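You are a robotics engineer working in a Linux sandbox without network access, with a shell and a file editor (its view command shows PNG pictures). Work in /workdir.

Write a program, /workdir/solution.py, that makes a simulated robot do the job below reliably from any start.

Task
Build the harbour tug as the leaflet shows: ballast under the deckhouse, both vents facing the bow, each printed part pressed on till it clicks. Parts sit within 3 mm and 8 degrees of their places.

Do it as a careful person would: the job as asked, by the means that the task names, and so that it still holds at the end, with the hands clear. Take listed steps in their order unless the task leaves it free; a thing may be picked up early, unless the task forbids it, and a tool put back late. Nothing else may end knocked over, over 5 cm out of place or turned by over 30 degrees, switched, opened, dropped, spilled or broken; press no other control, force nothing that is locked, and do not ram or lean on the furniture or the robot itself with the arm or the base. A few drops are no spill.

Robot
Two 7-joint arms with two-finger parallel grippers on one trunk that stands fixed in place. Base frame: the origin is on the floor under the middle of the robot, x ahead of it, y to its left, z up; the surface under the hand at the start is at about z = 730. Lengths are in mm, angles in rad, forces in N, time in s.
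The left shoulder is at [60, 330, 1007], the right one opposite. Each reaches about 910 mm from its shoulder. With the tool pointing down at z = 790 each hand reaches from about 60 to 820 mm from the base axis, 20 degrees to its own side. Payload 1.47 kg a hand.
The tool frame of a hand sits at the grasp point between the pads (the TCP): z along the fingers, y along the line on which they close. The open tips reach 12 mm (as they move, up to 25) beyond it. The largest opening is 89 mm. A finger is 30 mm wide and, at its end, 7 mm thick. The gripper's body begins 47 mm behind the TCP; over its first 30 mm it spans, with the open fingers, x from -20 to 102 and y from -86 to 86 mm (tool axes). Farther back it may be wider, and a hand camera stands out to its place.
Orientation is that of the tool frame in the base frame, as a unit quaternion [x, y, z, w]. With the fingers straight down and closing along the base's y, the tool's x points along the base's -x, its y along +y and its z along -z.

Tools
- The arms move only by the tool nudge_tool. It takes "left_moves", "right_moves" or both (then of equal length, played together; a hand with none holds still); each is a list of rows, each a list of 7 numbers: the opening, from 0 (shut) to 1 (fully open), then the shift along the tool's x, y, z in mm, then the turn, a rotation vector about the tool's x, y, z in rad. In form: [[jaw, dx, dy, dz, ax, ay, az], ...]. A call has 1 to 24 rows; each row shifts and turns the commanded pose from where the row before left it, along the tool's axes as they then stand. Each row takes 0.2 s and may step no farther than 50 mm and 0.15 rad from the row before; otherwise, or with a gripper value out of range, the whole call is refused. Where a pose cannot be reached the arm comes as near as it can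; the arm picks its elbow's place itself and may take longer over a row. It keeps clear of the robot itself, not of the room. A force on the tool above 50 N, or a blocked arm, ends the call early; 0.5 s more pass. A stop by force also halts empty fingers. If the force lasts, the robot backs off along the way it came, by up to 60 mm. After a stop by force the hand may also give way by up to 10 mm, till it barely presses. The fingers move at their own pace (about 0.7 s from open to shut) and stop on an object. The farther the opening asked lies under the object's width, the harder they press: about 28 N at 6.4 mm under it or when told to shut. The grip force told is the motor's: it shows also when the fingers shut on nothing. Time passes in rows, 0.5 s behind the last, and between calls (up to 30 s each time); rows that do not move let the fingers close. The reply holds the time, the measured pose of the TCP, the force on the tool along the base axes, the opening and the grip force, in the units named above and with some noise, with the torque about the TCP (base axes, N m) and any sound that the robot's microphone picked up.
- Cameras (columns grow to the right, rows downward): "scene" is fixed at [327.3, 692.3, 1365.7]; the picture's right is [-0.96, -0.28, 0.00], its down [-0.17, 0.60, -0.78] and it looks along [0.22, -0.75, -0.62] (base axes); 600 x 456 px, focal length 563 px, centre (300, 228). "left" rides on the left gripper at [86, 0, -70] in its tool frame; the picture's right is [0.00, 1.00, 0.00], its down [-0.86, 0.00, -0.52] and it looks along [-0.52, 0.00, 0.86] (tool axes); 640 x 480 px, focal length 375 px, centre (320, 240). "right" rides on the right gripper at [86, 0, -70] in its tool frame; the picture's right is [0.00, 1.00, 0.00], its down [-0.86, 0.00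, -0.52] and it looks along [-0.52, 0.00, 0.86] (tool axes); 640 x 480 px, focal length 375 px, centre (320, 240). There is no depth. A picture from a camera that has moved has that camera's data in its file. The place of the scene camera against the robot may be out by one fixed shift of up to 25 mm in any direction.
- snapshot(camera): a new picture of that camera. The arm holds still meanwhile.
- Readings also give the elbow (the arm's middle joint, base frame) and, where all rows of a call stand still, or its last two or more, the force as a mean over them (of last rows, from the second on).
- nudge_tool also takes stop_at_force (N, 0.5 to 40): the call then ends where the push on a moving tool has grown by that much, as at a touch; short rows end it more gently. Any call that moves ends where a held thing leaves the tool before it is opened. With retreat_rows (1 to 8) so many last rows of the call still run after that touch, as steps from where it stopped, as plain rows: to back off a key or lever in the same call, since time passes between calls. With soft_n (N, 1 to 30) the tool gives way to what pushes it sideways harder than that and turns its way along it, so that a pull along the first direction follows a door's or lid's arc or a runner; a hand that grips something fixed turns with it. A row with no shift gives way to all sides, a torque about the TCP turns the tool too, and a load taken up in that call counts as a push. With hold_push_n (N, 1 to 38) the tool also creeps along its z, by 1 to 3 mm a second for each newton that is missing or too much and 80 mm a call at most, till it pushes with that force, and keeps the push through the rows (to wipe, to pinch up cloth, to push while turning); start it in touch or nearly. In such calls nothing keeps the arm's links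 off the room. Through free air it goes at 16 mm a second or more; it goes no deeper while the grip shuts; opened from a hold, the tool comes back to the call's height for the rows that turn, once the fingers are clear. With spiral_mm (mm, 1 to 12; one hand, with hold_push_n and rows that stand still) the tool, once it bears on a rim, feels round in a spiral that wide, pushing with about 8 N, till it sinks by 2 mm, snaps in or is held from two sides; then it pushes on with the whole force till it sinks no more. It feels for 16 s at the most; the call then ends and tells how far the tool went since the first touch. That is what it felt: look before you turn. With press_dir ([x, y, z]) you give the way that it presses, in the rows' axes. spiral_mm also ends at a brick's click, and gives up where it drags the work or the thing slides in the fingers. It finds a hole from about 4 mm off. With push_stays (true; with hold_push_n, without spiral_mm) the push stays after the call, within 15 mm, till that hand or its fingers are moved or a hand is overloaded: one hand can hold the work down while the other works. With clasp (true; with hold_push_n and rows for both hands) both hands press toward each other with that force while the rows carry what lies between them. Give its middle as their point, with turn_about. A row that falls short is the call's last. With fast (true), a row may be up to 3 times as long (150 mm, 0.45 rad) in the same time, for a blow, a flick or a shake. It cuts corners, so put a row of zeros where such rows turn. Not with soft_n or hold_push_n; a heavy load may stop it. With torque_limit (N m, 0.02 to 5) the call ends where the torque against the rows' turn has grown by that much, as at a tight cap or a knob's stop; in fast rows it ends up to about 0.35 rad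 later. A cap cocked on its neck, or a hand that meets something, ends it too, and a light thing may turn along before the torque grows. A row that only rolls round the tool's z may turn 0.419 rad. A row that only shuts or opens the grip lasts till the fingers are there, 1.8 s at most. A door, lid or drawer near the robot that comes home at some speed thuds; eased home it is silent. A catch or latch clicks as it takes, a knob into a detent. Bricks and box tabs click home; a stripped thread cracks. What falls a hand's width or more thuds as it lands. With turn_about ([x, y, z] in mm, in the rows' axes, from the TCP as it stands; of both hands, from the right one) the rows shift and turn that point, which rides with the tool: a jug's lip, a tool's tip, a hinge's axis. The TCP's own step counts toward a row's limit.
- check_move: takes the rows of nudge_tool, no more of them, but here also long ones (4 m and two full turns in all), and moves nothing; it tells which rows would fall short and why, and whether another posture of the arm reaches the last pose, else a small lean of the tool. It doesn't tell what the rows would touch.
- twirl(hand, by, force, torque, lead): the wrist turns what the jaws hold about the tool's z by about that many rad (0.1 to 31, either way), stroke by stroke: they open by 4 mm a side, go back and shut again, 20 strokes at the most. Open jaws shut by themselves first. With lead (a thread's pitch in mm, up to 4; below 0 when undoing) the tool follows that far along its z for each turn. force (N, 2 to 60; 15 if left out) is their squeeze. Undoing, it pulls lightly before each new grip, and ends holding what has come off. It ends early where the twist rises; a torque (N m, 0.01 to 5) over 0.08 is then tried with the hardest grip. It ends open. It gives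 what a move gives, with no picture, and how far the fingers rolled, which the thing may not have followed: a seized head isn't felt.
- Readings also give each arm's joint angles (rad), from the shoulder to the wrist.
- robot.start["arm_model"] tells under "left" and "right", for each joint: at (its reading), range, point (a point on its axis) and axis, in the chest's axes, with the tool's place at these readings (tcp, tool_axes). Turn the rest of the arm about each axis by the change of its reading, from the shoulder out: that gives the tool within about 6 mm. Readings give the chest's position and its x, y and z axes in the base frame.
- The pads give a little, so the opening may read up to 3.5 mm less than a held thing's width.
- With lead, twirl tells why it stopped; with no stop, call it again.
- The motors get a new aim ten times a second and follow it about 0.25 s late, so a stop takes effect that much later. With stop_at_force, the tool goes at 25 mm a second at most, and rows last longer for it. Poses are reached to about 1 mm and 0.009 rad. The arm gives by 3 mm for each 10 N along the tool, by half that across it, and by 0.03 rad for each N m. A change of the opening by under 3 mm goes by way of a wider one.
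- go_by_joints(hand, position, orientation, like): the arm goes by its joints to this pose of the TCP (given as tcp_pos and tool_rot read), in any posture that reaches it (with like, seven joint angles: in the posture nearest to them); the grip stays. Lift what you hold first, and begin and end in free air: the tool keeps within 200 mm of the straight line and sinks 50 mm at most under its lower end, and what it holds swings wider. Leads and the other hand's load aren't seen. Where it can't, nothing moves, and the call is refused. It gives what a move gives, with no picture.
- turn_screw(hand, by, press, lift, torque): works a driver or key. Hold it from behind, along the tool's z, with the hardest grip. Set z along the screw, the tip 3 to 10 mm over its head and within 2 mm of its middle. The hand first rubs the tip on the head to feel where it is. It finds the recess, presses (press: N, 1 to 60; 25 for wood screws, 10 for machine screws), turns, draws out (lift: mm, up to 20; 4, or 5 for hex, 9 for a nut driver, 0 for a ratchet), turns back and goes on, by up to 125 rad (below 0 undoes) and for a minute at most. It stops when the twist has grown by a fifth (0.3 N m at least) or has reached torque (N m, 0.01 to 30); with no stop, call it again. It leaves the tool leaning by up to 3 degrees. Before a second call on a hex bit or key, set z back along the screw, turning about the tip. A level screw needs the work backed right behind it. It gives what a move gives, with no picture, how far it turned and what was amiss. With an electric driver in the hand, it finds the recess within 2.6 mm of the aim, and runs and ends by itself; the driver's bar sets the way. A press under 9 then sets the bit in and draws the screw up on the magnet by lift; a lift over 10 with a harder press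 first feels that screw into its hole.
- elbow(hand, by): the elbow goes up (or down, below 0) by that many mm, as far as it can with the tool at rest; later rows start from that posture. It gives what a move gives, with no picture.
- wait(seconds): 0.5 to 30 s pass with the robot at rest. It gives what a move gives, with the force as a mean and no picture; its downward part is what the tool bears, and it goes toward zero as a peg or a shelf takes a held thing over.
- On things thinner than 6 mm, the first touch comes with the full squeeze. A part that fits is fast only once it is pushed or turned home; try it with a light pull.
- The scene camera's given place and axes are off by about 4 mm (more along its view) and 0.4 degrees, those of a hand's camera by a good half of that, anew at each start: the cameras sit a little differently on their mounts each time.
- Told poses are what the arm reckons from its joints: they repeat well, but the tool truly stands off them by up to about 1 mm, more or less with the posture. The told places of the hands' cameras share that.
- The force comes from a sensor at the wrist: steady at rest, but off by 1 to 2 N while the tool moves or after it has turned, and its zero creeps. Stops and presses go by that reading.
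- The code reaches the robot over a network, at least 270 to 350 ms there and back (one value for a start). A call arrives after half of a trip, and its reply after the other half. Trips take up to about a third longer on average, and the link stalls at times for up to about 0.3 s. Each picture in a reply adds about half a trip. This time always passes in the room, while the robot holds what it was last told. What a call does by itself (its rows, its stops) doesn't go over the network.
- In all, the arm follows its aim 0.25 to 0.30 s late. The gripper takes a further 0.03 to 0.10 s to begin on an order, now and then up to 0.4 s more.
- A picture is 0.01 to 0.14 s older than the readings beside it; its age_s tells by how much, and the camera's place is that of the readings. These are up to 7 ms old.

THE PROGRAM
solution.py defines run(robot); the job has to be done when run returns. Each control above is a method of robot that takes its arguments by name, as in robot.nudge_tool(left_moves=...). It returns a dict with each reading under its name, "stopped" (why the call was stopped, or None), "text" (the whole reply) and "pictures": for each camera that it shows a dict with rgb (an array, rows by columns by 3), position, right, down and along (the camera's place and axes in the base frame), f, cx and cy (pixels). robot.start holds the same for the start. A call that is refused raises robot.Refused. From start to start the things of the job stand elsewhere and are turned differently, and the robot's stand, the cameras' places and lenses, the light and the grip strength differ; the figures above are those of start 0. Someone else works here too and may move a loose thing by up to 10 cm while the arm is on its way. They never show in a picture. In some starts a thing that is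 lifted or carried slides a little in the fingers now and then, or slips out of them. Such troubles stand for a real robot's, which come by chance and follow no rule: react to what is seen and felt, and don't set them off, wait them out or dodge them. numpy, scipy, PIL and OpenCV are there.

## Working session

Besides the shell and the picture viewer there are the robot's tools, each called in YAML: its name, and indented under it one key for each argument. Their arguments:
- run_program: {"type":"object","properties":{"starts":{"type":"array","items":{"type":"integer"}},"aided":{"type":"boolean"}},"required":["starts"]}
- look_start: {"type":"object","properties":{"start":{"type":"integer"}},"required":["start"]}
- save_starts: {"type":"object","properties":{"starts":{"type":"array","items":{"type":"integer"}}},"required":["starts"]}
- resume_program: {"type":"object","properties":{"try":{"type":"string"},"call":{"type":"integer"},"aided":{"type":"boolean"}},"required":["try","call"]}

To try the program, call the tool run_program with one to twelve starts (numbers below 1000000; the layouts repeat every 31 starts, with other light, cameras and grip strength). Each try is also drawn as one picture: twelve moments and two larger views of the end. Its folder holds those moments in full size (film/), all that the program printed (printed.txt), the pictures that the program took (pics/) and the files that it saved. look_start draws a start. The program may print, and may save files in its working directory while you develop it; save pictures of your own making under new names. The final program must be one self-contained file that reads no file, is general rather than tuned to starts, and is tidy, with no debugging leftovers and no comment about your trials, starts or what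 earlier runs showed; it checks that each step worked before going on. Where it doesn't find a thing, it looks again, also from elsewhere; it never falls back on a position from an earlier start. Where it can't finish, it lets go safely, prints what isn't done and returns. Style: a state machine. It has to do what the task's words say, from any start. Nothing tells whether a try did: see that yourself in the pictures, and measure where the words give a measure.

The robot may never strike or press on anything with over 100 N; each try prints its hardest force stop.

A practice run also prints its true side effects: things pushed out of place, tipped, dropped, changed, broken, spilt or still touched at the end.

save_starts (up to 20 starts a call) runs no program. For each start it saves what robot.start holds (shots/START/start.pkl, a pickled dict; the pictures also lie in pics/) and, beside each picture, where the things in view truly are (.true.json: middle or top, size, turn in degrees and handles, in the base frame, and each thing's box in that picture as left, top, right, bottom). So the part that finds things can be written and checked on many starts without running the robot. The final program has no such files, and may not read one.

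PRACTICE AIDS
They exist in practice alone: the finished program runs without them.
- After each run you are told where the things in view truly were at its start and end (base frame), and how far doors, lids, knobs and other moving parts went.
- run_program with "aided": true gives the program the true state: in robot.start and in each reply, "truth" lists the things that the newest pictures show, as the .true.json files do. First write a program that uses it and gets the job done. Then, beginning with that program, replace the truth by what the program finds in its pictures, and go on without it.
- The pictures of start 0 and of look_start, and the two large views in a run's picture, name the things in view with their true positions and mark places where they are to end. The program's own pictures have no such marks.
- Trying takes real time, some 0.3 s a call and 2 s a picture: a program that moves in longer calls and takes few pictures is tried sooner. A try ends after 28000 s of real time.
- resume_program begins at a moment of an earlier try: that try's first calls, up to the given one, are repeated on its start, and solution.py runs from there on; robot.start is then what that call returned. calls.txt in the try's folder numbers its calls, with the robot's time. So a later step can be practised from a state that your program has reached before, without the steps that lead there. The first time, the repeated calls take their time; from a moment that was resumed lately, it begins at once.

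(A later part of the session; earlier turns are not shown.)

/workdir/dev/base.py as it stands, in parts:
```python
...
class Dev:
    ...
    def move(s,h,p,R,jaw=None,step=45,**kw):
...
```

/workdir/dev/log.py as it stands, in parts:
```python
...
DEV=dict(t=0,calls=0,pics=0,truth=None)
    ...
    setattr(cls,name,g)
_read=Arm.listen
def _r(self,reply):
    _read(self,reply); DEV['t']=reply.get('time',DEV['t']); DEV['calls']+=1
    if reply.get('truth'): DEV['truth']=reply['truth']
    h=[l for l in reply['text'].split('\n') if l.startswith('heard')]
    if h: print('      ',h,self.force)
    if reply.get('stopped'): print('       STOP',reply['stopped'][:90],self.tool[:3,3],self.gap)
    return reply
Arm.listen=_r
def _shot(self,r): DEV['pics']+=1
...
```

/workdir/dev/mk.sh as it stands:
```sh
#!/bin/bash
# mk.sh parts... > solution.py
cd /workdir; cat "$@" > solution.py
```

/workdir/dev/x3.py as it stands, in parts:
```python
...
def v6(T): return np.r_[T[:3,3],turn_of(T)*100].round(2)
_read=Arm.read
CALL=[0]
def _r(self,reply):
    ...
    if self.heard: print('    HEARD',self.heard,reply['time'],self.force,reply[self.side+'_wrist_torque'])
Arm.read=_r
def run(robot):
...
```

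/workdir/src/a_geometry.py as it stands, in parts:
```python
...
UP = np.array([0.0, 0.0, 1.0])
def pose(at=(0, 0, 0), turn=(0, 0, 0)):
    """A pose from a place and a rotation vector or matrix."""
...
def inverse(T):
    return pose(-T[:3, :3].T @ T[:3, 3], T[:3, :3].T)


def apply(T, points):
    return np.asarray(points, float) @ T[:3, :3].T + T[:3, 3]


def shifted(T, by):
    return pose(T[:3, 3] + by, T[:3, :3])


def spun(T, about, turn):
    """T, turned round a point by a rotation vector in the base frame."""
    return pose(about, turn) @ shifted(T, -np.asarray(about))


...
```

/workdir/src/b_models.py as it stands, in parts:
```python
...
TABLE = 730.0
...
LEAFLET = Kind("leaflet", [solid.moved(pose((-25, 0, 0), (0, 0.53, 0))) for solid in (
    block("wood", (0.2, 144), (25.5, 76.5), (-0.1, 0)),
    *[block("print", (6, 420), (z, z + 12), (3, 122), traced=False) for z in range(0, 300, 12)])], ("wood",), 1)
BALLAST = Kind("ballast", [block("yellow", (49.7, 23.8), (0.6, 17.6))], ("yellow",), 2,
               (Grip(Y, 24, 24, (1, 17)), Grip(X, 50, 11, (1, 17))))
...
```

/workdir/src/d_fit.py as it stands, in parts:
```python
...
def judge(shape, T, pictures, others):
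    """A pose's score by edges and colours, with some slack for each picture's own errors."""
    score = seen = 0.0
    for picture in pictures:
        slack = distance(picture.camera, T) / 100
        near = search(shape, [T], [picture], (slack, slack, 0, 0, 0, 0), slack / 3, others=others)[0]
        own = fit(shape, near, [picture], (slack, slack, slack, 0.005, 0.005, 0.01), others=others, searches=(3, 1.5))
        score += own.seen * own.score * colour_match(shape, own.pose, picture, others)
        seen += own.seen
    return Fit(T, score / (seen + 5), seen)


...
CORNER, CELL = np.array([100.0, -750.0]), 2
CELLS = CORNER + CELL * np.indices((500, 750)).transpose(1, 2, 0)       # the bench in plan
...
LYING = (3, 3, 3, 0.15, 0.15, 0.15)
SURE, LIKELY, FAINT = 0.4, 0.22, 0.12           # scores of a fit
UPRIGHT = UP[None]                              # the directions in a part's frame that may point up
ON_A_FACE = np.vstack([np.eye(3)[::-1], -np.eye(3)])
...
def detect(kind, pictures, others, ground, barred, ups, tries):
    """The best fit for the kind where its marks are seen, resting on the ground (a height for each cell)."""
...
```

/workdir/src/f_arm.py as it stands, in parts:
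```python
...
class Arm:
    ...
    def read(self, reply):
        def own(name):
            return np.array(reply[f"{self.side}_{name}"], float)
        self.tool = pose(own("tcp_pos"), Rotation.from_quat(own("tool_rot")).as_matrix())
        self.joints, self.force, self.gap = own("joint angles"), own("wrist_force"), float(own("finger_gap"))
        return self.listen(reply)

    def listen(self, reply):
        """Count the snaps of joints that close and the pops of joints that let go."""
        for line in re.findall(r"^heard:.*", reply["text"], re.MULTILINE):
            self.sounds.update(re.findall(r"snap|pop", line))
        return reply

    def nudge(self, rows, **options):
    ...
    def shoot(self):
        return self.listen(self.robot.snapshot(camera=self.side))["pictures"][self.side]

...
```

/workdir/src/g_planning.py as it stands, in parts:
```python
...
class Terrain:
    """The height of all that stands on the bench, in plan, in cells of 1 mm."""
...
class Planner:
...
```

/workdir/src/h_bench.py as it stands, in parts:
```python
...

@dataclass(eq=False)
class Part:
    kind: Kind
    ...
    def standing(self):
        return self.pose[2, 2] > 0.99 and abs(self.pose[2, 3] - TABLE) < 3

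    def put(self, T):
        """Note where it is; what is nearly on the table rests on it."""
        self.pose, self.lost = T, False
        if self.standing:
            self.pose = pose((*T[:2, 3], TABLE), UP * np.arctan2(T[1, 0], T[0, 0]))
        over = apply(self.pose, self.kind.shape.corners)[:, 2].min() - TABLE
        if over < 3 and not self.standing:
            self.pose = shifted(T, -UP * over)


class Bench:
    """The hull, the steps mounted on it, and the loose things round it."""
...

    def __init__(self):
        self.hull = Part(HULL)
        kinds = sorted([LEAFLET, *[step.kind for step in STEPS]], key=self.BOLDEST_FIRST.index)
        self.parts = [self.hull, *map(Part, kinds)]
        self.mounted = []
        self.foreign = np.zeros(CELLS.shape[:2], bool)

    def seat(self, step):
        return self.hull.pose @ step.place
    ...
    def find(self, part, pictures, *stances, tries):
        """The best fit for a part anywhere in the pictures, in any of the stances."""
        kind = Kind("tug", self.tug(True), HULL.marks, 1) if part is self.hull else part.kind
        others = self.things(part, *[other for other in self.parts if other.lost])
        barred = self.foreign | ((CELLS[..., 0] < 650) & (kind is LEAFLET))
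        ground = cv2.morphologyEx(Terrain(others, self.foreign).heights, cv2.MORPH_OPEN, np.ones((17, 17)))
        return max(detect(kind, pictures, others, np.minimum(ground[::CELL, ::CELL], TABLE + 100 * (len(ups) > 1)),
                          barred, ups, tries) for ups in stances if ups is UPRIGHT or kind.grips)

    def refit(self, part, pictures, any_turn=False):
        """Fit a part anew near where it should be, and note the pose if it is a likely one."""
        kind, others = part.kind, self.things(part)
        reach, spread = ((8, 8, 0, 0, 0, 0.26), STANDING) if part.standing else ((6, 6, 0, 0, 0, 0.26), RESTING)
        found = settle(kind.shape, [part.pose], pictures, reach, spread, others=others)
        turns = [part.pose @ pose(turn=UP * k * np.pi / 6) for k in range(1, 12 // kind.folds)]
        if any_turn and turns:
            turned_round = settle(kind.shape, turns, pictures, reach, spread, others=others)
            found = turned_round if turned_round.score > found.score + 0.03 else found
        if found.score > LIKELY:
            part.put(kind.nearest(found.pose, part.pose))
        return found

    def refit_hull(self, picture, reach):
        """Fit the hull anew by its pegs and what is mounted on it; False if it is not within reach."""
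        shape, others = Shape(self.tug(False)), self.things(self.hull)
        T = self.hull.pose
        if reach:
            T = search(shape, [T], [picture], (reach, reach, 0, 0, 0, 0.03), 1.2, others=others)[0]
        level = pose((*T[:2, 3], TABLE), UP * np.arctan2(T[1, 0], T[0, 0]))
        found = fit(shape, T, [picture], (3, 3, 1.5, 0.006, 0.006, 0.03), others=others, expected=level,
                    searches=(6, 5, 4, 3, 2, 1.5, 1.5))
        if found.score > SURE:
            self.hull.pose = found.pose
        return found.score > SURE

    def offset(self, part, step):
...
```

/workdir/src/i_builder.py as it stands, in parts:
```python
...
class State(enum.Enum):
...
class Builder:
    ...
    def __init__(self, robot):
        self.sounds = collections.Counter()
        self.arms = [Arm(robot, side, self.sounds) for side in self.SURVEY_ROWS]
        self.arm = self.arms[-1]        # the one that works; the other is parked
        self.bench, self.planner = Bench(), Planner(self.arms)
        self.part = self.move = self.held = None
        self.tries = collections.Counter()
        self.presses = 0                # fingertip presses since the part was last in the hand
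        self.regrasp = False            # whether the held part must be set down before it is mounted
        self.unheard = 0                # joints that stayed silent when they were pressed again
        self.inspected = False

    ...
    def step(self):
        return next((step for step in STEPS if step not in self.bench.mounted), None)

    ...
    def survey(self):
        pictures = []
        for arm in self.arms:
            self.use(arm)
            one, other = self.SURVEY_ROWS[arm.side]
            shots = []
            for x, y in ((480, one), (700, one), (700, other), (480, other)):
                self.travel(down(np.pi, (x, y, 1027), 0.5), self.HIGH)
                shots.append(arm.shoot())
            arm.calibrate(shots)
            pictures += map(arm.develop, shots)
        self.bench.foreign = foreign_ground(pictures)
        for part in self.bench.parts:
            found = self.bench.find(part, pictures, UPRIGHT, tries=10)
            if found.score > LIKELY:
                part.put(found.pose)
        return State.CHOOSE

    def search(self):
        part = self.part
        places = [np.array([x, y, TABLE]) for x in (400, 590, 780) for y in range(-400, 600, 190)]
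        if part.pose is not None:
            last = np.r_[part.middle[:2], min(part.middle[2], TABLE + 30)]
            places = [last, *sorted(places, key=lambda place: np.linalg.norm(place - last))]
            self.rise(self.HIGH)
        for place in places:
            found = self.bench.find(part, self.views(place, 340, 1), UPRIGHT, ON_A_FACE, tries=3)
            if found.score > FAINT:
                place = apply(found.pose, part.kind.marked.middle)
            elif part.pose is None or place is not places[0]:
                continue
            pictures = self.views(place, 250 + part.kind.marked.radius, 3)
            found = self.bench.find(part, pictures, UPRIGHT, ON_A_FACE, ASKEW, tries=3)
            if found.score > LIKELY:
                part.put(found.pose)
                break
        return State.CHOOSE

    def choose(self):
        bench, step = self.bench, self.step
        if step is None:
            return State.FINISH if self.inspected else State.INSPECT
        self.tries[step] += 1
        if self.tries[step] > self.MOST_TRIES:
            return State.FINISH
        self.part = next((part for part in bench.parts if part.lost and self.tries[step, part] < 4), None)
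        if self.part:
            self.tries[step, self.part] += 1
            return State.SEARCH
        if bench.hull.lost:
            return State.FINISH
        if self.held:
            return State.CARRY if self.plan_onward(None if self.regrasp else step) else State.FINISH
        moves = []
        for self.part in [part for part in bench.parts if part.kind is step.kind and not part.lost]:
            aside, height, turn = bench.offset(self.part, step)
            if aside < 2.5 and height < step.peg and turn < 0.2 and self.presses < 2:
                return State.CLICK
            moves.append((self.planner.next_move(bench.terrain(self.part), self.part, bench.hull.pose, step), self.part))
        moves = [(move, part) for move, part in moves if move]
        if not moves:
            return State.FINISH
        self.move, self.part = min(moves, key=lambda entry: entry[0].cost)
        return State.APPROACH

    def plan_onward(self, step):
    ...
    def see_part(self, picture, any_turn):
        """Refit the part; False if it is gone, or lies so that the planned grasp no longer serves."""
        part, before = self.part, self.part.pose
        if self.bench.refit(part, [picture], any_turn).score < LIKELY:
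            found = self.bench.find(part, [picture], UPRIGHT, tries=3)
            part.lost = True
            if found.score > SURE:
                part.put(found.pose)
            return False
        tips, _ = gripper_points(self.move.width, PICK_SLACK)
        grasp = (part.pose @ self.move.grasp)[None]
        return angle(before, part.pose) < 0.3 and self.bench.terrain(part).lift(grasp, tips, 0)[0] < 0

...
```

run_program:
  starts: [0]

```text
start 0: the program crashed; ended at 20 s after 5 calls; force stops 0; side effects: none; picture: runs/019_start0/film.png
truly, at the start (base frame, mm): tug hull middle [618.0, 7.0, 757.0], turned -91.0 degrees; ballast block middle [404.0, 119.0, 739.0], turned -113.0 degrees; deckhouse middle [458.0, 22.0, 747.0], turned 160.0 degrees; towing winch middle [523.0, 310.0, 744.0], turned -49.0 degrees; towing bollard middle [531.0, 206.0, 743.0], turned -114.0 degrees; life raft middle [707.0, 256.0, 742.0], turned 150.0 degrees; anchor windlass middle [452.0, -268.0, 741.0], turned 0.0 degrees; tug funnel middle [727.0, -208.0, 750.0], turned -152.0 degrees; tug funnel middle [706.0, -431.0, 750.0], turned 106.0 degrees; cowl vent middle [680.0, 202.0, 744.0], turned 139.0 degrees; cowl vent middle [764.0, 77.0, 744.0], turned 67.0 degrees; wheelhouse middle [743.0, -46.0, 744.0], turned 58.0 degrees; wheelhouse roof middle [508.0, -227.0, 739.0], turned -92.0 degrees; lamp mast middle [468.0, -157.0, 757.0], turned -13.0 degrees
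truly, at the end (base frame, mm): tug hull middle [618.0, 7.0, 757.0], turned -91.0 degrees; ballast block middle [404.0, 119.0, 739.0], turned -113.0 degrees; deckhouse middle [458.0, 22.0, 747.0], turned 160.0 degrees; towing winch middle [523.0, 310.0, 744.0], turned -49.0 degrees; towing bollard middle [531.0, 206.0, 743.0], turned -114.0 degrees; life raft middle [707.0, 256.0, 742.0], turned 150.0 degrees; anchor windlass middle [452.0, -268.0, 741.0], turned 0.0 degrees; tug funnel middle [727.0, -208.0, 750.0], turned -152.0 degrees; tug funnel middle [706.0, -431.0, 750.0], turned 106.0 degrees; cowl vent middle [680.0, 202.0, 744.0], turned 139.0 degrees; cowl vent middle [764.0, 77.0, 744.0], turned 67.0 degrees; wheelhouse middle [743.0, -46.0, 744.0], turned 58.0 degrees; wheelhouse roof middle [508.0, -227.0, 739.0], turned -92.0 degrees; lamp mast middle [468.0, -157.0, 757.0], turned -13.0 degrees; clouded film middle [575.0, 580.0, 740.0], turned 0.0 degrees
SURVEY ballast t=0 call=0 pic=0 cpu=1 {}
Traceback (most recent call last):
  File "solution.py", line 1594, in run
    Builder(robot).run()
    ~~~~~~~~~~~~~~~~~~^^
  File "solution.py", line 1659, in _loop
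    state=HOOK(self,state) or getattr(self,state.name.lower())()
                              ~~~~~~~~~~~~~~~~~~~~~~~~~~~~~~~~^^
  File "solution.py", line 1330, in survey
    shots.append(arm.shoot())
                 ~~~~~~~~~^^
  File "solution.py", line 1605, in g
    r=f(self,*a,**k); after(self,r,*a,**k); return r
  File "solution.py", line 861, in shoot
    return self.read(self.robot.snapshot(camera=self.side))["pictures"][self.side]
           ~~~~~~~~~^^^^^^^^^^^^^^^^^^^^^^^^^^^^^^^^^^^^^^^
  File "solution.py", line 1609, in _r
    _read(self,reply); DEV['t']=reply['time']; DEV['calls']+=1
    ~~~~~^^^^^^^^^^^^
  File "solution.py", line 819, in read
    self.tool = pose(own("tcp_pos"), Rotation.from_quat(own("tool_rot")).as_matrix())
                     ~~~^^^^^^^^^^^
  File "solution.py", line 818, in own
    return np.array(reply[f"{self.side}_{name}"], float)
                    ~~~~~^^^^^^^^^^^^^^^^^^^^^^^
KeyError: 'right_tcp_pos'
```

```bash
cd /workdir; python - <<'E'
p='src/f_arm.py'; s=open(p).read()
s=s.replace('''        for line in re.findall(r"^heard:.*", reply["text"], re.MULTILINE):
            self.sounds.update(re.findall(r"snap|pop", line))
        return reply
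''','''        return self.listen(reply)

    def listen(self, reply):
        """Count the snaps of joints that close and the pops of joints that let go."""
        for line in re.findall(r"^heard:.*", reply["text"], re.MULTILINE):
            self.sounds.update(re.findall(r"snap|pop", line))
        return reply
''').replace("return self.read(self.robot.snapshot(","return self.listen(self.robot.snapshot(")
open(p,'w').write(s)
p='dev/log.py'; s=open(p).read()
s=s.replace("_read=Arm.read\n","_read=Arm.listen\n").replace("Arm.read=_r","Arm.listen=_r").replace("DEV['t']=reply['time']","DEV['t']=reply.get('time',DEV['t'])")
open(p,'w').write(s)
E
wc -l src/*.py; dev/mk.sh src/[a-i]_*.py dev/log.py
```

```text
  172 src/a_geometry.py
  192 src/b_models.py
  157 src/c_edges.py
  199 src/d_fit.py
   71 src/e_kinematics.py
   86 src/f_arm.py
  204 src/g_planning.py
   98 src/h_bench.py
  419 src/i_builder.py
 1598 total
```

run_program:
  starts: [0]

```text
start 0: the program ran to its end; ended at 469 s after 215 calls; force stops 0; side effects: none; picture: runs/020_start0/film.png
truly, at the start (base frame, mm): tug hull middle [618.0, 7.0, 757.0], turned -91.0 degrees; ballast block middle [404.0, 119.0, 739.0], turned -113.0 degrees; deckhouse middle [458.0, 22.0, 747.0], turned 160.0 degrees; towing winch middle [523.0, 310.0, 744.0], turned -49.0 degrees; towing bollard middle [531.0, 206.0, 743.0], turned -114.0 degrees; life raft middle [707.0, 256.0, 742.0], turned 150.0 degrees; anchor windlass middle [452.0, -268.0, 741.0], turned 0.0 degrees; tug funnel middle [727.0, -208.0, 750.0], turned -152.0 degrees; tug funnel middle [706.0, -431.0, 750.0], turned 106.0 degrees; cowl vent middle [680.0, 202.0, 744.0], turned 139.0 degrees; cowl vent middle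 [764.0, 77.0, 744.0], turned 67.0 degrees; wheelhouse middle [743.0, -46.0, 744.0], turned 58.0 degrees; wheelhouse roof middle [508.0, -227.0, 739.0], turned -92.0 degrees; lamp mast middle [468.0, -157.0, 757.0], turned -13.0 degrees
truly, at the end (base frame, mm): tug hull middle [617.0, 7.0, 757.0], turned -90.0 degrees; deckhouse middle [617.0, -13.0, 789.0], turned -90.0 degrees; towing winch middle [618.0, 69.0, 787.0], turned 89.0 degrees; towing bollard middle [618.0, 103.0, 785.0], turned 89.0 degrees; life raft middle [618.0, 134.0, 784.0], turned -91.0 degrees; anchor windlass middle [452.0, -268.0, 741.0], turned 0.0 degrees; tug funnel middle [727.0, -208.0, 750.0], turned -152.0 degrees; tug funnel middle [706.0, -431.0, 750.0], turned 106.0 degrees; cowl vent middle [680.0, 202.0, 744.0], turned 139.0 degrees; cowl vent middle [764.0, 77.0, 744.0], turned 67.0 degrees; wheelhouse middle [743.0, -46.0, 744.0], turned 58.0 degrees; wheelhouse roof middle [508.0, -227.0, 739.0], turned -92.0 degrees; lamp mast middle [468.0, -157.0, 757.0], turned -13.0 degrees; corner post middle [530.0, -581.0, 766.0], turned -96.0 degrees; corner post middle [536.0, -643.0, 766.0], turned 10.0 degrees; corner post middle [536.0, -519.0, 766.0], turned 82.0 degrees
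0.2 -0.2  0.   0.   0.  -0.2] 0.58/233
GRASP raft t=380 call=163 pic=39 cpu=131 {'snap': 2}
      refit raft [ 0.1 -0.4  0.   0.   0.  -0.3] 0.43/243
CARRY raft t=386 call=167 pic=40 cpu=131 {'snap': 2}
      move left 16 mounts cost 1.0 at [707.1 255.5 763.6] tilt 0 grasp [ 0.   0.1 33.6] [ 0. -0. -1.]
ALIGN raft t=395 call=170 pic=40 cpu=131 {'snap': 2}
      hold [-0.6  0.2 -1.2 -0.   1.8  0.4] ['0.59', '0.63'] True 16.1
      hull [ 0.2  1.1  1.2  0.3 -1.2  0. ] 0.70/243 True
      hold [ 0.  -0.5 -0.4 -0.4 -0.4 -0.6] ['0.65', '0.65'] True 16.1
      hull [-0.1 -0.4 -0.2 -0.1 -0.   0.1] 0.68/201 True
INSERT raft t=400 call=175 pic=42 cpu=132 {'snap': 2}
      press [ 0.8 -0.1 -5.6] over floor -0.4 [0.2 0.2 0. ]
       ['heard: snap'] [0.9 0.4 0.2]
      press [-0.1 -0.1 -1.2] over floor 4.6 [ 0.3 -0.1  0.3]
CHECK raft t=410 call=183 pic=42 cpu=132 {'snap': 3}
      hull [ 0.2 -0.3 -0.2  0.1  0.1 -0. ] 0.62/253 True
      refit raft [-0.   0.4  0.7  0.2 -1.1 -0.7] 0.51/214
CHOOSE bollard t=411 call=185 pic=43 cpu=133 {'snap': 3}
APPROACH bollard t=411 call=185 pic=43 cpu=134 {'snap': 3}
      move left 34 mounts cost 1.7 at [532.2 205.3 757.7] tilt 0 grasp [ 0.   0.  27.7] [ 0.  0. -1.]
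      refit bollard [ 0.1  1.   0.   0.   0.  -0.5] 0.73/100
      refit bollard [ 0.1 -0.1  0.   0.   0.   0.3] 0.76/161
GRASP bollard t=422 call=190 pic=45 cpu=135 {'snap': 3}
      refit bollard [ 0.2 -0.2  0.   0.   0.  -0.1] 0.59/194
CARRY bollard t=428 call=194 pic=46 cpu=135 {'snap': 3}
      move left 34 mounts cost 1.7 at [531.6 205.7 758.2] tilt 0 grasp [-0.2  0.  28.2] [-0.  0. -1.]
ALIGN bollard t=440 call=197 pic=46 cpu=135 {'snap': 3}
      hold [-0.1 -0.2 -0.9 -0.7 -0.8  0.3] ['0.58', '0.56'] True 34.0
      hull [-0.7 -0.  -0.4 -0.2  0.6 -0. ] 0.80/331 True
      hold [ 0.1 -0.5 -0.7 -0.3 -0.9 -0.4] ['0.52', '0.44'] True 34.0
      hull [-0.  -0.4 -0.  -0.2 -0.  -0. ] 0.78/239 True
INSERT bollard t=444 call=201 pic=48 cpu=136 {'snap': 3}
      press [-0.3 -0.7 -6.1] over floor -1.1 [-0.4 -2.4  0.3]
       ['heard: snap'] [ 0.1 -2.6  2.1]
      press [ 0.   0.  -1.1] over floor 4.0 [ 0.4 -0.4  1.8]
CHECK bollard t=455 call=210 pic=48 cpu=136 {'snap': 4}
      hull [-0.3  0.1  0.3  0.1  0.   0.1] 0.76/435 True
      refit bollard [ 0.4 -0.  -0.3 -0.2 -1.3 -0.3] 0.46/134
CHOOSE windlass t=456 call=212 pic=49 cpu=137 {'snap': 4}
FINISH windlass t=456 call=212 pic=49 cpu=138 {'snap': 4}
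Not mounted: windlass, funnel, funnel, vent, vent, wheelhouse, roof, mast
```

```bash
cd /workdir; head -150 runs/020_start0/printed.txt | cut -c1-170
```

```text
SURVEY ballast t=0 call=0 pic=0 cpu=1 {}
      find hull ([619.0, 7.0, 731.0], [0.0, 0.0, 10.0]) 0.47/1633 6s
      find leaflet ([818.0, -101.0, 734.0], [-0.0, -0.0, 10.0]) 0.51/237 2s
      find deckhouse ([457.0, 22.0, 729.0], [-0.0, 0.0, 10.0]) 0.70/356 4s
      find ballast ([405.0, 117.0, 730.0], [-0.0, -0.0, 10.0]) 0.64/103 2s
      find roof ([507.0, -227.0, 729.0], [-0.0, -0.0, 10.0]) 0.63/268 2s
      find raft ([708.0, 255.0, 731.0], [-0.0, -0.0, 10.0]) 0.42/311 3s
      find wheelhouse ([742.0, -45.0, 729.0], [-0.0, -0.0, 10.0]) 0.61/257 4s
      find winch ([525.0, 310.0, 730.0], [0.0, -0.0, 10.0]) 0.62/261 2s
      find windlass ([968.0, -508.0, 729.0], [0.0, 0.0, 10.0]) 0.40/24 1s
      find bollard ([532.0, 205.0, 730.0], [-0.0, -0.0, 10.0]) 0.74/193 2s
      find funnel ([726.0, -207.0, 728.0], [0.0, 0.0, 10.0]) 0.42/176 2s
      find funnel ([704.0, -430.0, 728.0], [0.0, 0.0, 10.0]) 0.53/120 1s
      find vent ([681.0, 201.0, 731.0], [0.0, -0.0, 10.0]) 0.60/178 2s
      find vent ([765.0, 76.0, 730.0], [0.0, 0.0, 10.0]) 0.53/40 2s
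      find mast ([467.0, -156.0, 730.0], [-0.0, -0.0, 10.0]) 0.57/124 2s
CHOOSE ballast t=49 call=20 pic=8 cpu=43 {}
APPROACH ballast t=49 call=20 pic=8 cpu=43 {}
      move right 24 mounts cost 1.1 at [404.9 117.5 763.5] tilt 0 grasp [ 0.   0.  33.5] [ 0.  0. -1.]
      refit deckhouse [ 0.9 -0.   0.   0.   0.   0.3] 0.59/281
      refit ballast [ 1.8  1.8  0.   0.   0.  -0.1] 0.70/114
      refit ballast [-1.4 -0.2  0.   0.   0.   0.5] 0.84/161
GRASP ballast t=97 call=26 pic=10 cpu=45 {}
      refit ballast [-0.4  0.1  0.   0.   0.  -0.2] 0.88/177
CARRY ballast t=103 call=31 pic=11 cpu=45 {}
      move right 24 mounts cost 1.1 at [403.5 118.4 763.6] tilt 0 grasp [ 0.2 -0.  33.6] [-0.  0. -1.]
       STOP stopped in row 2 (right hand): the held thing left the tool; the commanded pose is now the [409.6 115.5 787.7] 0.0
       short [ 125.9 -211.2   48.1   -0.4    0.1   38.7] [0.59, 0.58, 0.35, 1.82, -0.28, 0.79, -0.08]
CHOOSE ballast t=106 call=33 pic=11 cpu=45 {}
SEARCH ballast t=106 call=33 pic=11 cpu=45 {}
      find ballast ([403.0, 119.0, 729.0], [1.0, -0.0, 10.0]) 0.73/78 5s
      find ballast ([403.0, 119.0, 747.0], [-0.0, 0.0, -10.0]) 0.65/236 47s
CHOOSE ballast t=136 call=44 pic=15 cpu=98 {}
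APPROACH ballast t=136 call=44 pic=15 cpu=109 {}
      move left 24 [365.4 -87.9 754.9] cost 12.7 at [405.  123.1 761.2] tilt 35 grasp [ -5.    0.  -13.3] [ 0.6 -0.   0.8]
      refit ballast [ 0.4 -1.3 -0.2  0.2 -0.9  0.4] 0.90/144
      refit ballast [1.1 0.1 0.3 0.3 1.4 0.3] 0.81/183
GRASP ballast t=186 call=51 pic=17 cpu=110 {}
      refit ballast [-0.7  0.   0.  -0.5  1.1 -0.4] 0.69/197
CARRY ballast t=191 call=55 pic=18 cpu=110 {}
      move left 24 [365.4 -87.9 754.9] cost 12.7 at [405.6 121.6 761.6] tilt 36 grasp [ -4.6   0.  -13.9] [ 0.6 -0.   0.8]
SET_DOWN ballast t=198 call=57 pic=18 cpu=111 {}
      hold [-0.2 -0.2 -0.7 -0.2 -0.5 -0. ] ['0.63', '0.47'] True 24.0
      press [ 0.2  0.  -6.8] over floor 5.4 [-1.4  1.3  6.6]
CHOOSE ballast t=209 call=66 pic=19 cpu=111 {}
APPROACH ballast t=209 call=66 pic=19 cpu=111 {}
      move right 24 mounts cost 4.7 at [382.6 -57.6 768.3] tilt 30 grasp [-13.2   0.   34.5] [ 0.9 -0.  -0.5]
      refit ballast [-0.4  1.4 -0.1  0.3  2.9 -0.2] 0.87/118
      refit ballast [-0.4 -0.3 -0.1 -0.3  2.3 -0. ] 0.91/148
GRASP ballast t=227 call=73 pic=21 cpu=112 {}
      refit ballast [ 0.6  0.9  1.   6.8 -3.7  0. ] 0.58/169
CARRY ballast t=235 call=78 pic=22 cpu=113 {}
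      move right 24 mounts cost 4.7 at [383.5 -56.5 767.6] tilt 31 grasp [-12.9   0.   35.1] [ 0.9 -0.  -0.5]
ALIGN ballast t=241 call=80 pic=22 cpu=113 {}
      hold [-2.7 -0.1  1.8  0.2  5.  -0.3] ['0.53', '0.73'] True 24.4
      hull [-1.2 -2.  -0.9  0.   0.1  0.4] 0.65/147 True
      hold [-0.3 -0.3 -0.5 -0.4  1.2 -0.2] ['0.91', '0.87'] True 24.4
      hull [ 0.3 -0.2 -0.1 -0.  -0.   0. ] 0.75/168 True
INSERT ballast t=245 call=84 pic=24 cpu=113 {}
      press [-0.2 -0.2 -6.3] over floor 0.2 [-0.3 -0.1 -0.2]
      press [ 0.1 -0.5 -4.3] over floor 2.1 [-0.5 -0.9  6. ]
CHECK ballast t=261 call=97 pic=24 cpu=113 {}
      hull [ 0.1  0.  -0.1 -0.1 -0.1 -0. ] 0.75/208 True
      refit ballast [ 0.2  0.6  0.7 -0.9  3.1  0.4] 0.86/106
CHOOSE deckhouse t=262 call=99 pic=25 cpu=114 {}
APPROACH deckhouse t=262 call=99 pic=25 cpu=115 {}
      move right 52 mounts cost 0.5 at [456.5  22.5 755.7] tilt 0 grasp [ 0.   0.  25.7] [ 0.  0. -1.]
      refit deckhouse [-1.1  0.1  0.   0.   0.  -0.3] 0.71/418
      refit deckhouse [-0.3  0.2  0.   0.   0.  -0.1] 0.58/572
GRASP deckhouse t=277 call=105 pic=27 cpu=119 {}
      refit deckhouse [-0.7 -0.   0.   0.   0.   0.1] 0.45/650
CARRY deckhouse t=287 call=110 pic=28 cpu=119 {}
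      move right 52 mounts cost 0.5 at [458.7  21.3 756.5] tilt 0 grasp [-0.4  0.  26.5] [ 0.  0. -1.]
ALIGN deckhouse t=294 call=112 pic=28 cpu=120 {}
      hold [ 0.2  0.2  0.7 -0.1 -0.9 -0.3] ['0.54', '0.66'] True 52.0
      hull [-0.1 -0.  -0.2  0.1 -0.1 -0.1] 0.94/32 True
      hold [-0.  -0.2 -0.2  0.2  0.4  0.4] ['0.70', '0.70'] True 52.0
      hull [ 0.3 -0.4  0.1 -0.   0.  -0.1] 0.92/23 True
INSERT deckhouse t=298 call=116 pic=30 cpu=121 {}
      press [ 0.2  0.  -6.4] over floor -0.0 [ 0.4  0.  -0.2]
       ['heard: snap'] [0.  0.6 2.2]
      press [ 0.   0.4 -2.6] over floor 3.6 [-0.2  0.5  3.1]
CHECK deckhouse t=311 call=127 pic=30 cpu=121 {'snap': 1}
      hull [-0.2  0.1 -0.6 -0.   0.2  0.2] 0.91/44 True
      refit deckhouse [ 0.2 -0.  -0.3 -0.4 -0.1  0. ] 0.77/674
CHOOSE winch t=313 call=129 pic=31 cpu=124 {'snap': 1}
APPROACH winch t=313 call=129 pic=31 cpu=125 {'snap': 1}
      move left 30.0 mounts cost 0.7 at [525.1 309.8 765.6] tilt 0 grasp [ 0.   0.  35.6] [ 0.  0. -1.]
      refit winch [0.6 0.9 0.  0.  0.  0.4] 0.54/202
      refit winch [ 0.3 -0.   0.   0.   0.  -0. ] 0.59/233
GRASP winch t=334 call=136 pic=33 cpu=127 {'snap': 1}
      refit winch [ 0.1 -0.1  0.   0.   0.   0. ] 0.52/270
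CARRY winch t=340 call=140 pic=34 cpu=127 {'snap': 1}
      move left 30.0 mounts cost 0.7 at [524.  309.9 765.7] tilt 0 grasp [-0.2  0.  35.7] [-0.  0. -1.]
ALIGN winch t=349 call=143 pic=34 cpu=127 {'snap': 1}
      hold [ 0.  -0.2  0.4 -0.4 -4.  -0.1] ['0.44', '0.45'] True 30.0
      hull [ 0.4  0.9  2.6 -0.  -0.   0.1] 0.74/230 True
      hold [ 1.3 -0.3 -1.1 -0.2 -0.9 -0.3] ['0.43', '0.50'] True 30.0
      hull [ 0.  -0.   0.3  0.1 -0.   0. ] 0.74/151 True
INSERT winch t=353 call=147 pic=36 cpu=128 {'snap': 1}
      press [ 0.2  0.1 -5.2] over floor 0.1 [1.2 0.3 0.3]
       ['heard: snap'] [0.  1.6 3.3]
      press [ 0.   0.2 -1.2] over floor 5.1 [-1.   1.5  3. ]
CHECK winch t=363 call=155 pic=36 cpu=128 {'snap': 2}
      hull [ 0.1 -0.3 -0.4 -0.1  0.4  0.1] 0.74/322 True
      refit winch [ 0.1 -0.  -0.6 -4.5 -0.2 -1.9] 0.49/192
CHOOSE raft t=364 call=157 pic=37 cpu=129 {'snap': 2}
APPROACH raft t=364 call=157 pic=37 cpu=130 {'snap': 2}
      move left 16 mounts cost 1.0 at [708.3 254.7 763.6] tilt 0 grasp [ 0.   0.  33.6] [ 0.  0. -1.]
      refit vent [1.1 0.4 0.  0.  0.  1.1] 0.75/66
      refit raft [1.5 0.4 0.  0.  0.  0.7] 0.57/161
      refit raft [-0.2 -0.2  0.   0.   0.  -0.2] 0.58/233
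GRASP raft t=380 call=163 pic=39 cpu=131 {'snap': 2}
      refit raft [ 0.1 -0.4  0.   0.   0.  -0.3] 0.43/243
CARRY raft t=386 call=167 pic=40 cpu=131 {'snap': 2}
      move left 16 mounts cost 1.0 at [707.1 255.5 763.6] tilt 0 grasp [ 0.   0.1 33.6] [ 0. -0. -1.]
ALIGN raft t=395 call=170 pic=40 cpu=131 {'snap': 2}
      hold [-0.6  0.2 -1.2 -0.   1.8  0.4] ['0.59', '0.63'] True 16.1
      hull [ 0.2  1.1  1.2  0.3 -1.2  0. ] 0.70/243 True
      hold [ 0.  -0.5 -0.4 -0.4 -0.4 -0.6] ['0.65', '0.65'] True 16.1
      hull [-0.1 -0.4 -0.2 -0.1 -0.   0.1] 0.68/201 True
INSERT raft t=400 call=175 pic=42 cpu=132 {'snap': 2}
      press [ 0.8 -0.1 -5.6] over floor -0.4 [0.2 0.2 0. ]
       ['heard: snap'] [0.9 0.4 0.2]
      press [-0.1 -0.1 -1.2] over floor 4.6 [ 0.3 -0.1  0.3]
CHECK raft t=410 call=183 pic=42 cpu=132 {'snap': 3}
      hull [ 0.2 -0.3 -0.2  0.1  0.1 -0. ] 0.62/253 True
      refit raft [-0.   0.4  0.7  0.2 -1.1 -0.7] 0.51/214
CHOOSE bollard t=411 call=185 pic=43 cpu=133 {'snap': 3}
APPROACH bollard t=411 call=185 pic=43 cpu=134 {'snap': 3}
      move left 34 mounts cost 1.7 at [532.2 205.3 757.7] tilt 0 grasp [ 0.   0.  27.7] [ 0.  0. -1.]
      refit bollard [ 0.1  1.   0.   0.   0.  -0.5] 0.73/100
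      refit bollard [ 0.1 -0.1  0.   0.   0.   0.3] 0.76/161
GRASP bollard t=422 call=190 pic=45 cpu=135 {'snap': 3}
      refit bollard [ 0.2 -0.2  0.   0.   0.  -0.1] 0.59/194
CARRY bollard t=428 call=194 pic=46 cpu=135 {'snap': 3}
      move left 34 mounts cost 1.7 at [531.6 205.7 758.2] tilt 0 grasp [-0.2  0.  28.2] [-0.  0. -1.]
ALIGN bollard t=440 call=197 pic=46 cpu=135 {'snap': 3}
      hold [-0.1 -0.2 -0.9 -0.7 -0.8  0.3] ['0.58', '0.56'] True 34.0
      hull [-0.7 -0.  -0.4 -0.2  0.6 -0. ] 0.80/331 True
      hold [ 0.1 -0.5 -0.7 -0.3 -0.9 -0.4] ['0.52', '0.44'] True 34.0
      hull [-0.  -0.4 -0.  -0.2 -0.  -0. ] 0.78/239 True
INSERT bollard t=444 call=201 pic=48 cpu=136 {'snap': 3}
      press [-0.3 -0.7 -6.1] over floor -1.1 [-0.4 -2.4  0.3]
       ['heard: snap'] [ 0.1 -2.6  2.1]
      press [ 0.   0.  -1.1] over floor 4.0 [ 0.4 -0.4  1.8]
CHECK bollard t=455 call=210 pic=48 cpu=136 {'snap': 4}
      hull [-0.3  0.1  0.3  0.1  0.   0.1] 0.76/435 True
      refit bollard [ 0.4 -0.  -0.3 -0.2 -1.3 -0.3] 0.46/134
CHOOSE windlass t=456 call=212 pic=49 cpu=137 {'snap': 4}
```

```bash
cd /workdir; python - <<'E'
p='src/h_bench.py'; s=open(p).read()
s=s.replace('''        self.pose, self.lost = T, False
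        if self.standing:
            self.pose = pose((*T[:2, 3], TABLE), UP * np.arctan2(T[1, 0], T[0, 0]))
        over = apply(self.pose, self.kind.shape.corners)[:, 2].min() - TABLE
        if over < 3 and not self.standing:
            self.pose = shifted(T, -UP * over)
''','''        if self.kind is BALLAST and T[2, 2] < -0.5:     # the block is the same either way up
            T = spun(T, apply(T, BALLAST.shape.middle), np.pi * T[:3, 0])
        self.pose, self.lost = T, False
        over = apply(T, self.kind.shape.corners)[:, 2].min() - TABLE
        if self.standing:
            self.pose = levelled(T)
        elif over < 3:
            self.pose = shifted(T, -UP * over)
''').replace("abs(self.pose[2, 3] - TABLE) < 3","abs(self.pose[2, 3] - TABLE) < 5")
s=s.replace('''@dataclass(eq=False)
class Part:''','''def levelled(T):
    return pose((*T[:2, 3], TABLE), UP * np.arctan2(T[1, 0], T[0, 0]))


@dataclass(eq=False)
class Part:''')
s=s.replace('''        level = pose((*T[:2, 3], TABLE), UP * np.arctan2(T[1, 0], T[0, 0]))
''','').replace("expected=level,","expected=levelled(T),")
a=s.index("        barred = self.foreign"); b=s.index("    def refit(")
s=s[:a]+'''        barred = self.foreign | (CELLS[..., 0] < 650 if kind is LEAFLET else self.beyond_reach)
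        ground = cv2.morphologyEx(Terrain(others, self.foreign).heights, cv2.MORPH_OPEN, np.ones((17, 17)))
        ground = np.minimum(ground[::CELL, ::CELL], TABLE + 100)
        best = detect(kind, pictures, others, np.full_like(ground, TABLE), barred, UPRIGHT, tries)
        for ups in stances if kind.grips else ():
            if best.score < CERTAIN:
                found = detect(kind, pictures, others, ground, barred, ups, tries)
                best = found if found.score > best.score + 0.03 else best
        return best

'''+s[b:]
s=s.replace('"""The best fit for a part anywhere in the pictures, in any of the stances."""','"""The best fit for a part anywhere in the pictures: upright on the table, or else in the stances."""')
s=s.replace('''    def __init__(self):
        self.hull''','''    def __init__(self, shoulders):
        self.hull''').replace('''        self.foreign = np.zeros(CELLS.shape[:2], bool)
''','''        self.foreign = np.zeros(CELLS.shape[:2], bool)
        self.beyond_reach = np.all([np.linalg.norm(CELLS - at[:2], axis=2) > 900 for at in shoulders], axis=0)
''')
open(p,'w').write(s)
p='src/d_fit.py'; s=open(p).read()
s=s.replace("SURE, LIKELY, FAINT = 0.4, 0.22, 0.12           # scores of a fit","CERTAIN, SURE, FAIR, LIKELY, FAINT = 0.62, 0.45, 0.3, 0.22, 0.12        # scores of a fit")
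s=s.replace("score / (seen + 5)","score / (seen + 10)")
open(p,'w').write(s)
p='src/i_builder.py'; s=open(p).read()
s=s.replace("self.bench, self.planner = Bench(), Planner(self.arms)","self.bench = Bench([arm.kinematics.shoulder for arm in self.arms])\n        self.planner = Planner(self.arms)")
s=s.replace("pictures, UPRIGHT, tries=10","pictures, tries=10").replace("1), UPRIGHT, ON_A_FACE","1), ON_A_FACE").replace("pictures, UPRIGHT, ON_A_FACE","pictures, ON_A_FACE").replace("[picture], UPRIGHT, tries","[picture], tries")
s=s.replace('''        if found.score > SURE:
            self.held.pose = found.pose
            self.move.grasp = inverse(found.pose) @ self.arm.tool
        return found.score > SURE''','''        if found.score > FAIR:
            self.held.pose = found.pose
            self.move.grasp = inverse(found.pose) @ self.arm.tool
        return found.score > FAIR''')
s=s.replace('''        for self.part in [part for part in bench.parts if part.kind is step.kind and not part.lost]:
''','''        parts = [part for part in bench.parts if part.kind is step.kind and not part.lost]
        for self.part in parts:
''').replace('''        if not moves:
            return State.FINISH
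''','''        if not moves:
            for part in parts:          # it may be other than it seemed
                part.lost = True
            return State.CHOOSE if parts else State.FINISH
''')
open(p,'w').write(s)
E
dev/mk.sh src/[a-i]_*.py dev/log.py
```

```text
(no output)
```

run_program:
  starts: [0,8]

```text
start 0: the program ran to its end; ended at 1031 s after 424 calls; force stops 0; side effects: none; picture: runs/021_start0/film.png
truly, at the start (base frame, mm): tug hull middle [618.0, 7.0, 757.0], turned -91.0 degrees; ballast block middle [404.0, 119.0, 739.0], turned -113.0 degrees; deckhouse middle [458.0, 22.0, 747.0], turned 160.0 degrees; towing winch middle [523.0, 310.0, 744.0], turned -49.0 degrees; towing bollard middle [531.0, 206.0, 743.0], turned -114.0 degrees; life raft middle [707.0, 256.0, 742.0], turned 150.0 degrees; anchor windlass middle [452.0, -268.0, 741.0], turned 0.0 degrees; tug funnel middle [727.0, -208.0, 750.0], turned -152.0 degrees; tug funnel middle [706.0, -431.0, 750.0], turned 106.0 degrees; cowl vent middle [680.0, 202.0, 744.0], turned 139.0 degrees; cowl vent middle [764.0, 77.0, 744.0], turned 67.0 degrees; wheelhouse middle [743.0, -46.0, 744.0], turned 58.0 degrees; wheelhouse roof middle [508.0, -227.0, 739.0], turned -92.0 degrees; lamp mast middle [468.0, -157.0, 757.0], turned -13.0 degrees
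truly, at the end (base frame, mm): tug hull middle [616.0, 8.0, 757.0], turned -90.0 degrees; deckhouse middle [616.0, -12.0, 789.0], turned -90.0 degrees; towing winch middle [616.0, 70.0, 787.0], turned -89.0 degrees; towing bollard middle [616.0, 104.0, 785.0], turned 90.0 degrees; life raft middle [616.0, 135.0, 784.0], turned 89.0 degrees; anchor windlass middle [616.0, -86.0, 786.0], turned -88.0 degrees; tug funnel middle [727.0, -208.0, 750.0], turned -152.0 degrees; tug funnel middle [706.0, -431.0, 750.0], turned 106.0 degrees; cowl vent middle [680.0, 202.0, 744.0], turned 139.0 degrees; cowl vent middle [764.0, 77.0, 744.0], turned 67.0 degrees; wheelhouse middle [743.0, -46.0, 744.0], turned 58.0 degrees; wheelhouse roof middle [508.0, -227.0, 739.0], turned -92.0 degrees; lamp mast middle [468.0, -157.0, 757.0], turned -13.0 degrees; corner post middle [530.0, -581.0, 766.0], turned -96.0 degrees; corner post middle [536.0, -643.0, 766.0], turned 10.0 degrees; corner post middle [536.0, -519.0, 766.0], turned 82.0 degrees
 4}
SEARCH windlass t=802 call=350 pic=73 cpu=470 {'snap': 4}
      find windlass ([616.0, -100.0, 791.0], [-1.0, -1.0, -10.0]) 0.36/57 9s
      find windlass ([619.0, -98.0, 775.0], [1.0, 0.0, 10.0]) 0.31/254 110s
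CHOOSE windlass t=838 call=360 pic=77 cpu=591 {'snap': 4}
APPROACH windlass t=838 call=360 pic=77 cpu=591 {'snap': 4}
      move right 20 mounts cost 1.4 at [618.8 -97.3 811.7] tilt 5 grasp [ 4.2 -0.  36.1] [ 0.  0. -1.]
      refit windlass [  0.5   2.    0.   -0.1  -3.6 -11.5] 0.31/113
      refit windlass [  0.5   1.2   0.2   2.4  -0.3 -18.7] 0.32/159
GRASP windlass t=877 call=364 pic=79 cpu=592 {'snap': 4}
      refit windlass [ 0.3 -0.3 -0.   2.3 -1.6 10.4] 0.30/208
CARRY windlass t=884 call=368 pic=80 cpu=593 {'snap': 4}
      move right 20 mounts cost 1.4 at [618.5 -97.9 812.2] tilt 8 grasp [ 5.  -0.  36.2] [-0.  0. -1.]
ALIGN windlass t=891 call=370 pic=80 cpu=593 {'snap': 4}
      hold [-4.4 -0.2  3.2 -0.2 17.3  0.3] ['0.30', '0.67'] True 19.9
      hull [ 1.  -0.3  0.2 -0.  -0.3  0. ] 0.84/184 True
      hold [ 0.2 -0.1 -0.7 -0.1 -2.1  0.1] ['0.58', '0.61'] True 19.9
      hull [ 0.1  0.1  0.2 -0.1  0.2  0.2] 0.66/174 True
INSERT windlass t=896 call=375 pic=82 cpu=593 {'snap': 4}
      press [ 0.6  0.4 -2.4] over floor 1.1 [0.  0.  6.6]
      press [ 0.8  0.7 -0.3] over floor 7.0 [-3.3  0.2 10.4]
CLICK windlass t=915 call=390 pic=82 cpu=593 {'snap': 4}
       short [ 0.7 -2.6 12.5 -0.3  0.3  0. ] [-2.13, -0.81, 2.4, 1.48, 0.4, 1.12, -1.35]
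      press [ 0.4  0.  -5.9] over floor 4.5 [-1.3 -0.5  8. ]
CHECK windlass t=937 call=405 pic=82 cpu=594 {'snap': 4}
      hull [ 0.4  0.3 -0.5 -0.  -0.  -0.4] 0.85/149 True
      refit windlass [0. 0. 0. 0. 0. 0.] 0.14/123
CHOOSE windlass t=938 call=407 pic=83 cpu=594 {'snap': 4}
SEARCH windlass t=938 call=407 pic=83 cpu=594 {'snap': 4}
      find windlass ([614.0, -98.0, 781.0], [10.0, 0.0, -0.0]) 0.33/71 11s
      find windlass ([615.0, -84.0, 793.0], [-1.0, -0.0, -10.0]) 0.23/155 120s
CHOOSE windlass t=981 call=419 pic=87 cpu=727 {'snap': 4}
APPROACH windlass t=981 call=419 pic=87 cpu=736 {'snap': 4}
      move right 26 [444.2  10.1 738.9] cost 21.8 at [ 615.7 -106.1  804.5] tilt 63 grasp [ 21.2   0.  -12.8] [-0.9  0.   0.5]
      refit windlass [0. 0. 0. 0. 0. 0.] 0.00/0
      find windlass None 0.00/0 0s
CHOOSE windlass t=1022 call=422 pic=88 cpu=736 {'snap': 4}
FINISH windlass t=1022 call=422 pic=88 cpu=736 {'snap': 4}
Not mounted: windlass, funnel, funnel, vent, vent, wheelhouse, roof, mast

start 8: the program ran to its end; ended at 1505 s after 744 calls; force stops 0; side effects: none; picture: runs/021_start8/film.png
truly, at the start (base frame, mm): tug hull middle [451.0, 145.0, 757.0], turned -4.0 degrees; ballast block middle [648.0, 414.0, 739.0], turned 4.0 degrees; deckhouse middle [357.0, 292.0, 747.0], turned -34.0 degrees; towing winch middle [631.0, 267.0, 744.0], turned -114.0 degrees; towing bollard middle [732.0, 333.0, 743.0], turned 178.0 degrees; life raft middle [706.0, 50.0, 742.0], turned 41.0 degrees; anchor windlass middle [674.0, 164.0, 741.0], turned 55.0 degrees; tug funnel middle [499.0, 13.0, 750.0], turned 171.0 degrees; tug funnel middle [637.0, -62.0, 750.0], turned 102.0 degrees; cowl vent middle [660.0, 84.0, 744.0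], turned 105.0 degrees; cowl vent middle [725.0, -184.0, 744.0], turned -7.0 degrees; wheelhouse middle [574.0, -96.0, 744.0], turned 43.0 degrees; wheelhouse roof middle [439.0, -316.0, 739.0], turned -161.0 degrees; lamp mast middle [544.0, 39.0, 757.0], turned -25.0 degrees
truly, at the end (base frame, mm): tug hull middle [450.0, 144.0, 757.0], turned -4.0 degrees; deckhouse middle [471.0, 143.0, 789.0], turned -4.0 degrees; towing winch middle [389.0, 149.0, 786.0], turned -4.0 degrees; towing bollard middle [355.0, 152.0, 785.0], turned 175.0 degrees; life raft middle [324.0, 154.0, 784.0], turned 176.0 degrees; anchor windlass middle [552.0, 137.0, 784.0], turned 176.0 degrees; tug funnel middle [429.0, 132.0, 818.0], turned -84.0 degrees; tug funnel middle [431.0, 160.0, 818.0], turned -169.0 degrees; cowl vent middle [460.0, 127.0, 812.0], turned -5.0 degrees; cowl vent middle [463.0, 159.0, 812.0], turned -5.0 degrees; wheelhouse middle [503.0, 140.0, 813.0], turned 176.0 degrees; wheelhouse roof middle [497.0, 299.0, 739.0], turned 40.0 degrees; lamp mast middle [544.0, 39.0, 757.0], turned -25.0 degrees; corner post middle [530.0, -655.0, 766.0], turned -82.0 degrees; corner post middle [536.0, -593.0, 766.0], turned 10.0 degrees; corner post middle [530.0, -531.0, 766.0], turned -96.0 degrees
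c=134 cpu=278 {'snap': 11, 'pop': 7}
      hull [ 0.5  0.2 -0.3  0.7  0.3  0.2] 0.68/715 True
      refit roof [0. 0. 0. 0. 0. 0.] 0.02/193
CHOOSE roof t=1290 call=690 pic=135 cpu=279 {'snap': 11, 'pop': 7}
SEARCH roof t=1290 call=690 pic=135 cpu=279 {'snap': 11, 'pop': 7}
      find roof ([490.0, 291.0, 751.0], [10.0, -0.0, 0.0]) 0.59/66 5s
      find roof ([500.0, 300.0, 750.0], [0.0, 1.0, -10.0]) 0.52/310 120s
CHOOSE roof t=1346 call=706 pic=139 cpu=406 {'snap': 11, 'pop': 7}
APPROACH roof t=1346 call=706 pic=139 cpu=414 {'snap': 11, 'pop': 7}
      move left 42 [ 452.  -114.6  752.6] cost 12.4 at [492.3 309.5 761.3] tilt 33 grasp [  0.   12.8 -12.7] [-0.  -0.6  0.8]
      refit roof [ 0.8 -3.1 -0.2  2.8  8.1 -2.3] 0.46/54
      refit roof [ 0.8  9.4  0.4  0.7  1.7 -0.5] 0.35/190
GRASP roof t=1383 call=710 pic=141 cpu=415 {'snap': 11, 'pop': 7}
      refit roof [0. 0. 0. 0. 0. 0.] 0.16/202
      find roof ([529.0, 252.0, 729.0], [-0.0, -0.0, 10.0]) 0.18/167 1s
CHOOSE roof t=1387 call=713 pic=142 cpu=417 {'snap': 11, 'pop': 7}
SEARCH roof t=1387 call=713 pic=142 cpu=417 {'snap': 11, 'pop': 7}
      find roof ([498.0, 300.0, 744.0], [1.0, -0.0, -10.0]) 0.51/75 6s
      find roof ([499.0, 300.0, 749.0], [1.0, 0.0, -10.0]) 0.53/291 50s
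CHOOSE roof t=1424 call=725 pic=146 cpu=474 {'snap': 11, 'pop': 7}
APPROACH roof t=1424 call=725 pic=146 cpu=483 {'snap': 11, 'pop': 7}
      move left 42 [ 452.  -114.6  752.6] cost 12.7 at [494.1 307.7 761.5] tilt 47 grasp [  0.    9.4 -13.4] [ 0.  -0.7  0.7]
      refit roof [ 0.9 -0.6  0.  -1.2  0.8  0.1] 0.69/76
      refit roof [ 0.1  0.6  0.   3.1 10.5 -0.2] 0.60/138
GRASP roof t=1466 call=730 pic=148 cpu=484 {'snap': 11, 'pop': 7}
      refit roof [-0.6 -0.   0.  -1.1  8.5  0. ] 0.58/162
CHOOSE roof t=1470 call=733 pic=149 cpu=484 {'snap': 11, 'pop': 7}
APPROACH roof t=1470 call=733 pic=149 cpu=493 {'snap': 11, 'pop': 7}
      move left 46 [ 460.  -100.8  750.6] cost 11.8 at [493.6 295.2 758.7] tilt 21 grasp [10.   0.  -8.7] [-0.6  0.   0.8]
      refit roof [ 1.8 -0.   0.4  0.3 -1.1 -0.7] 0.48/130
      refit roof [-0.   0.1  0.1  0.6  2.5  0.3] 0.37/186
GRASP roof t=1488 call=738 pic=151 cpu=494 {'snap': 11, 'pop': 7}
      refit roof [0. 0. 0. 0. 0. 0.] 0.16/194
      find roof ([498.0, 308.0, 730.0], [0.0, 0.0, 10.0]) 0.11/168 2s
CHOOSE roof t=1492 call=741 pic=152 cpu=496 {'snap': 11, 'pop': 7}
FINISH roof t=1492 call=741 pic=152 cpu=496 {'snap': 11, 'pop': 7}
Not mounted: roof, mast
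Joints not heard to click: 6
```

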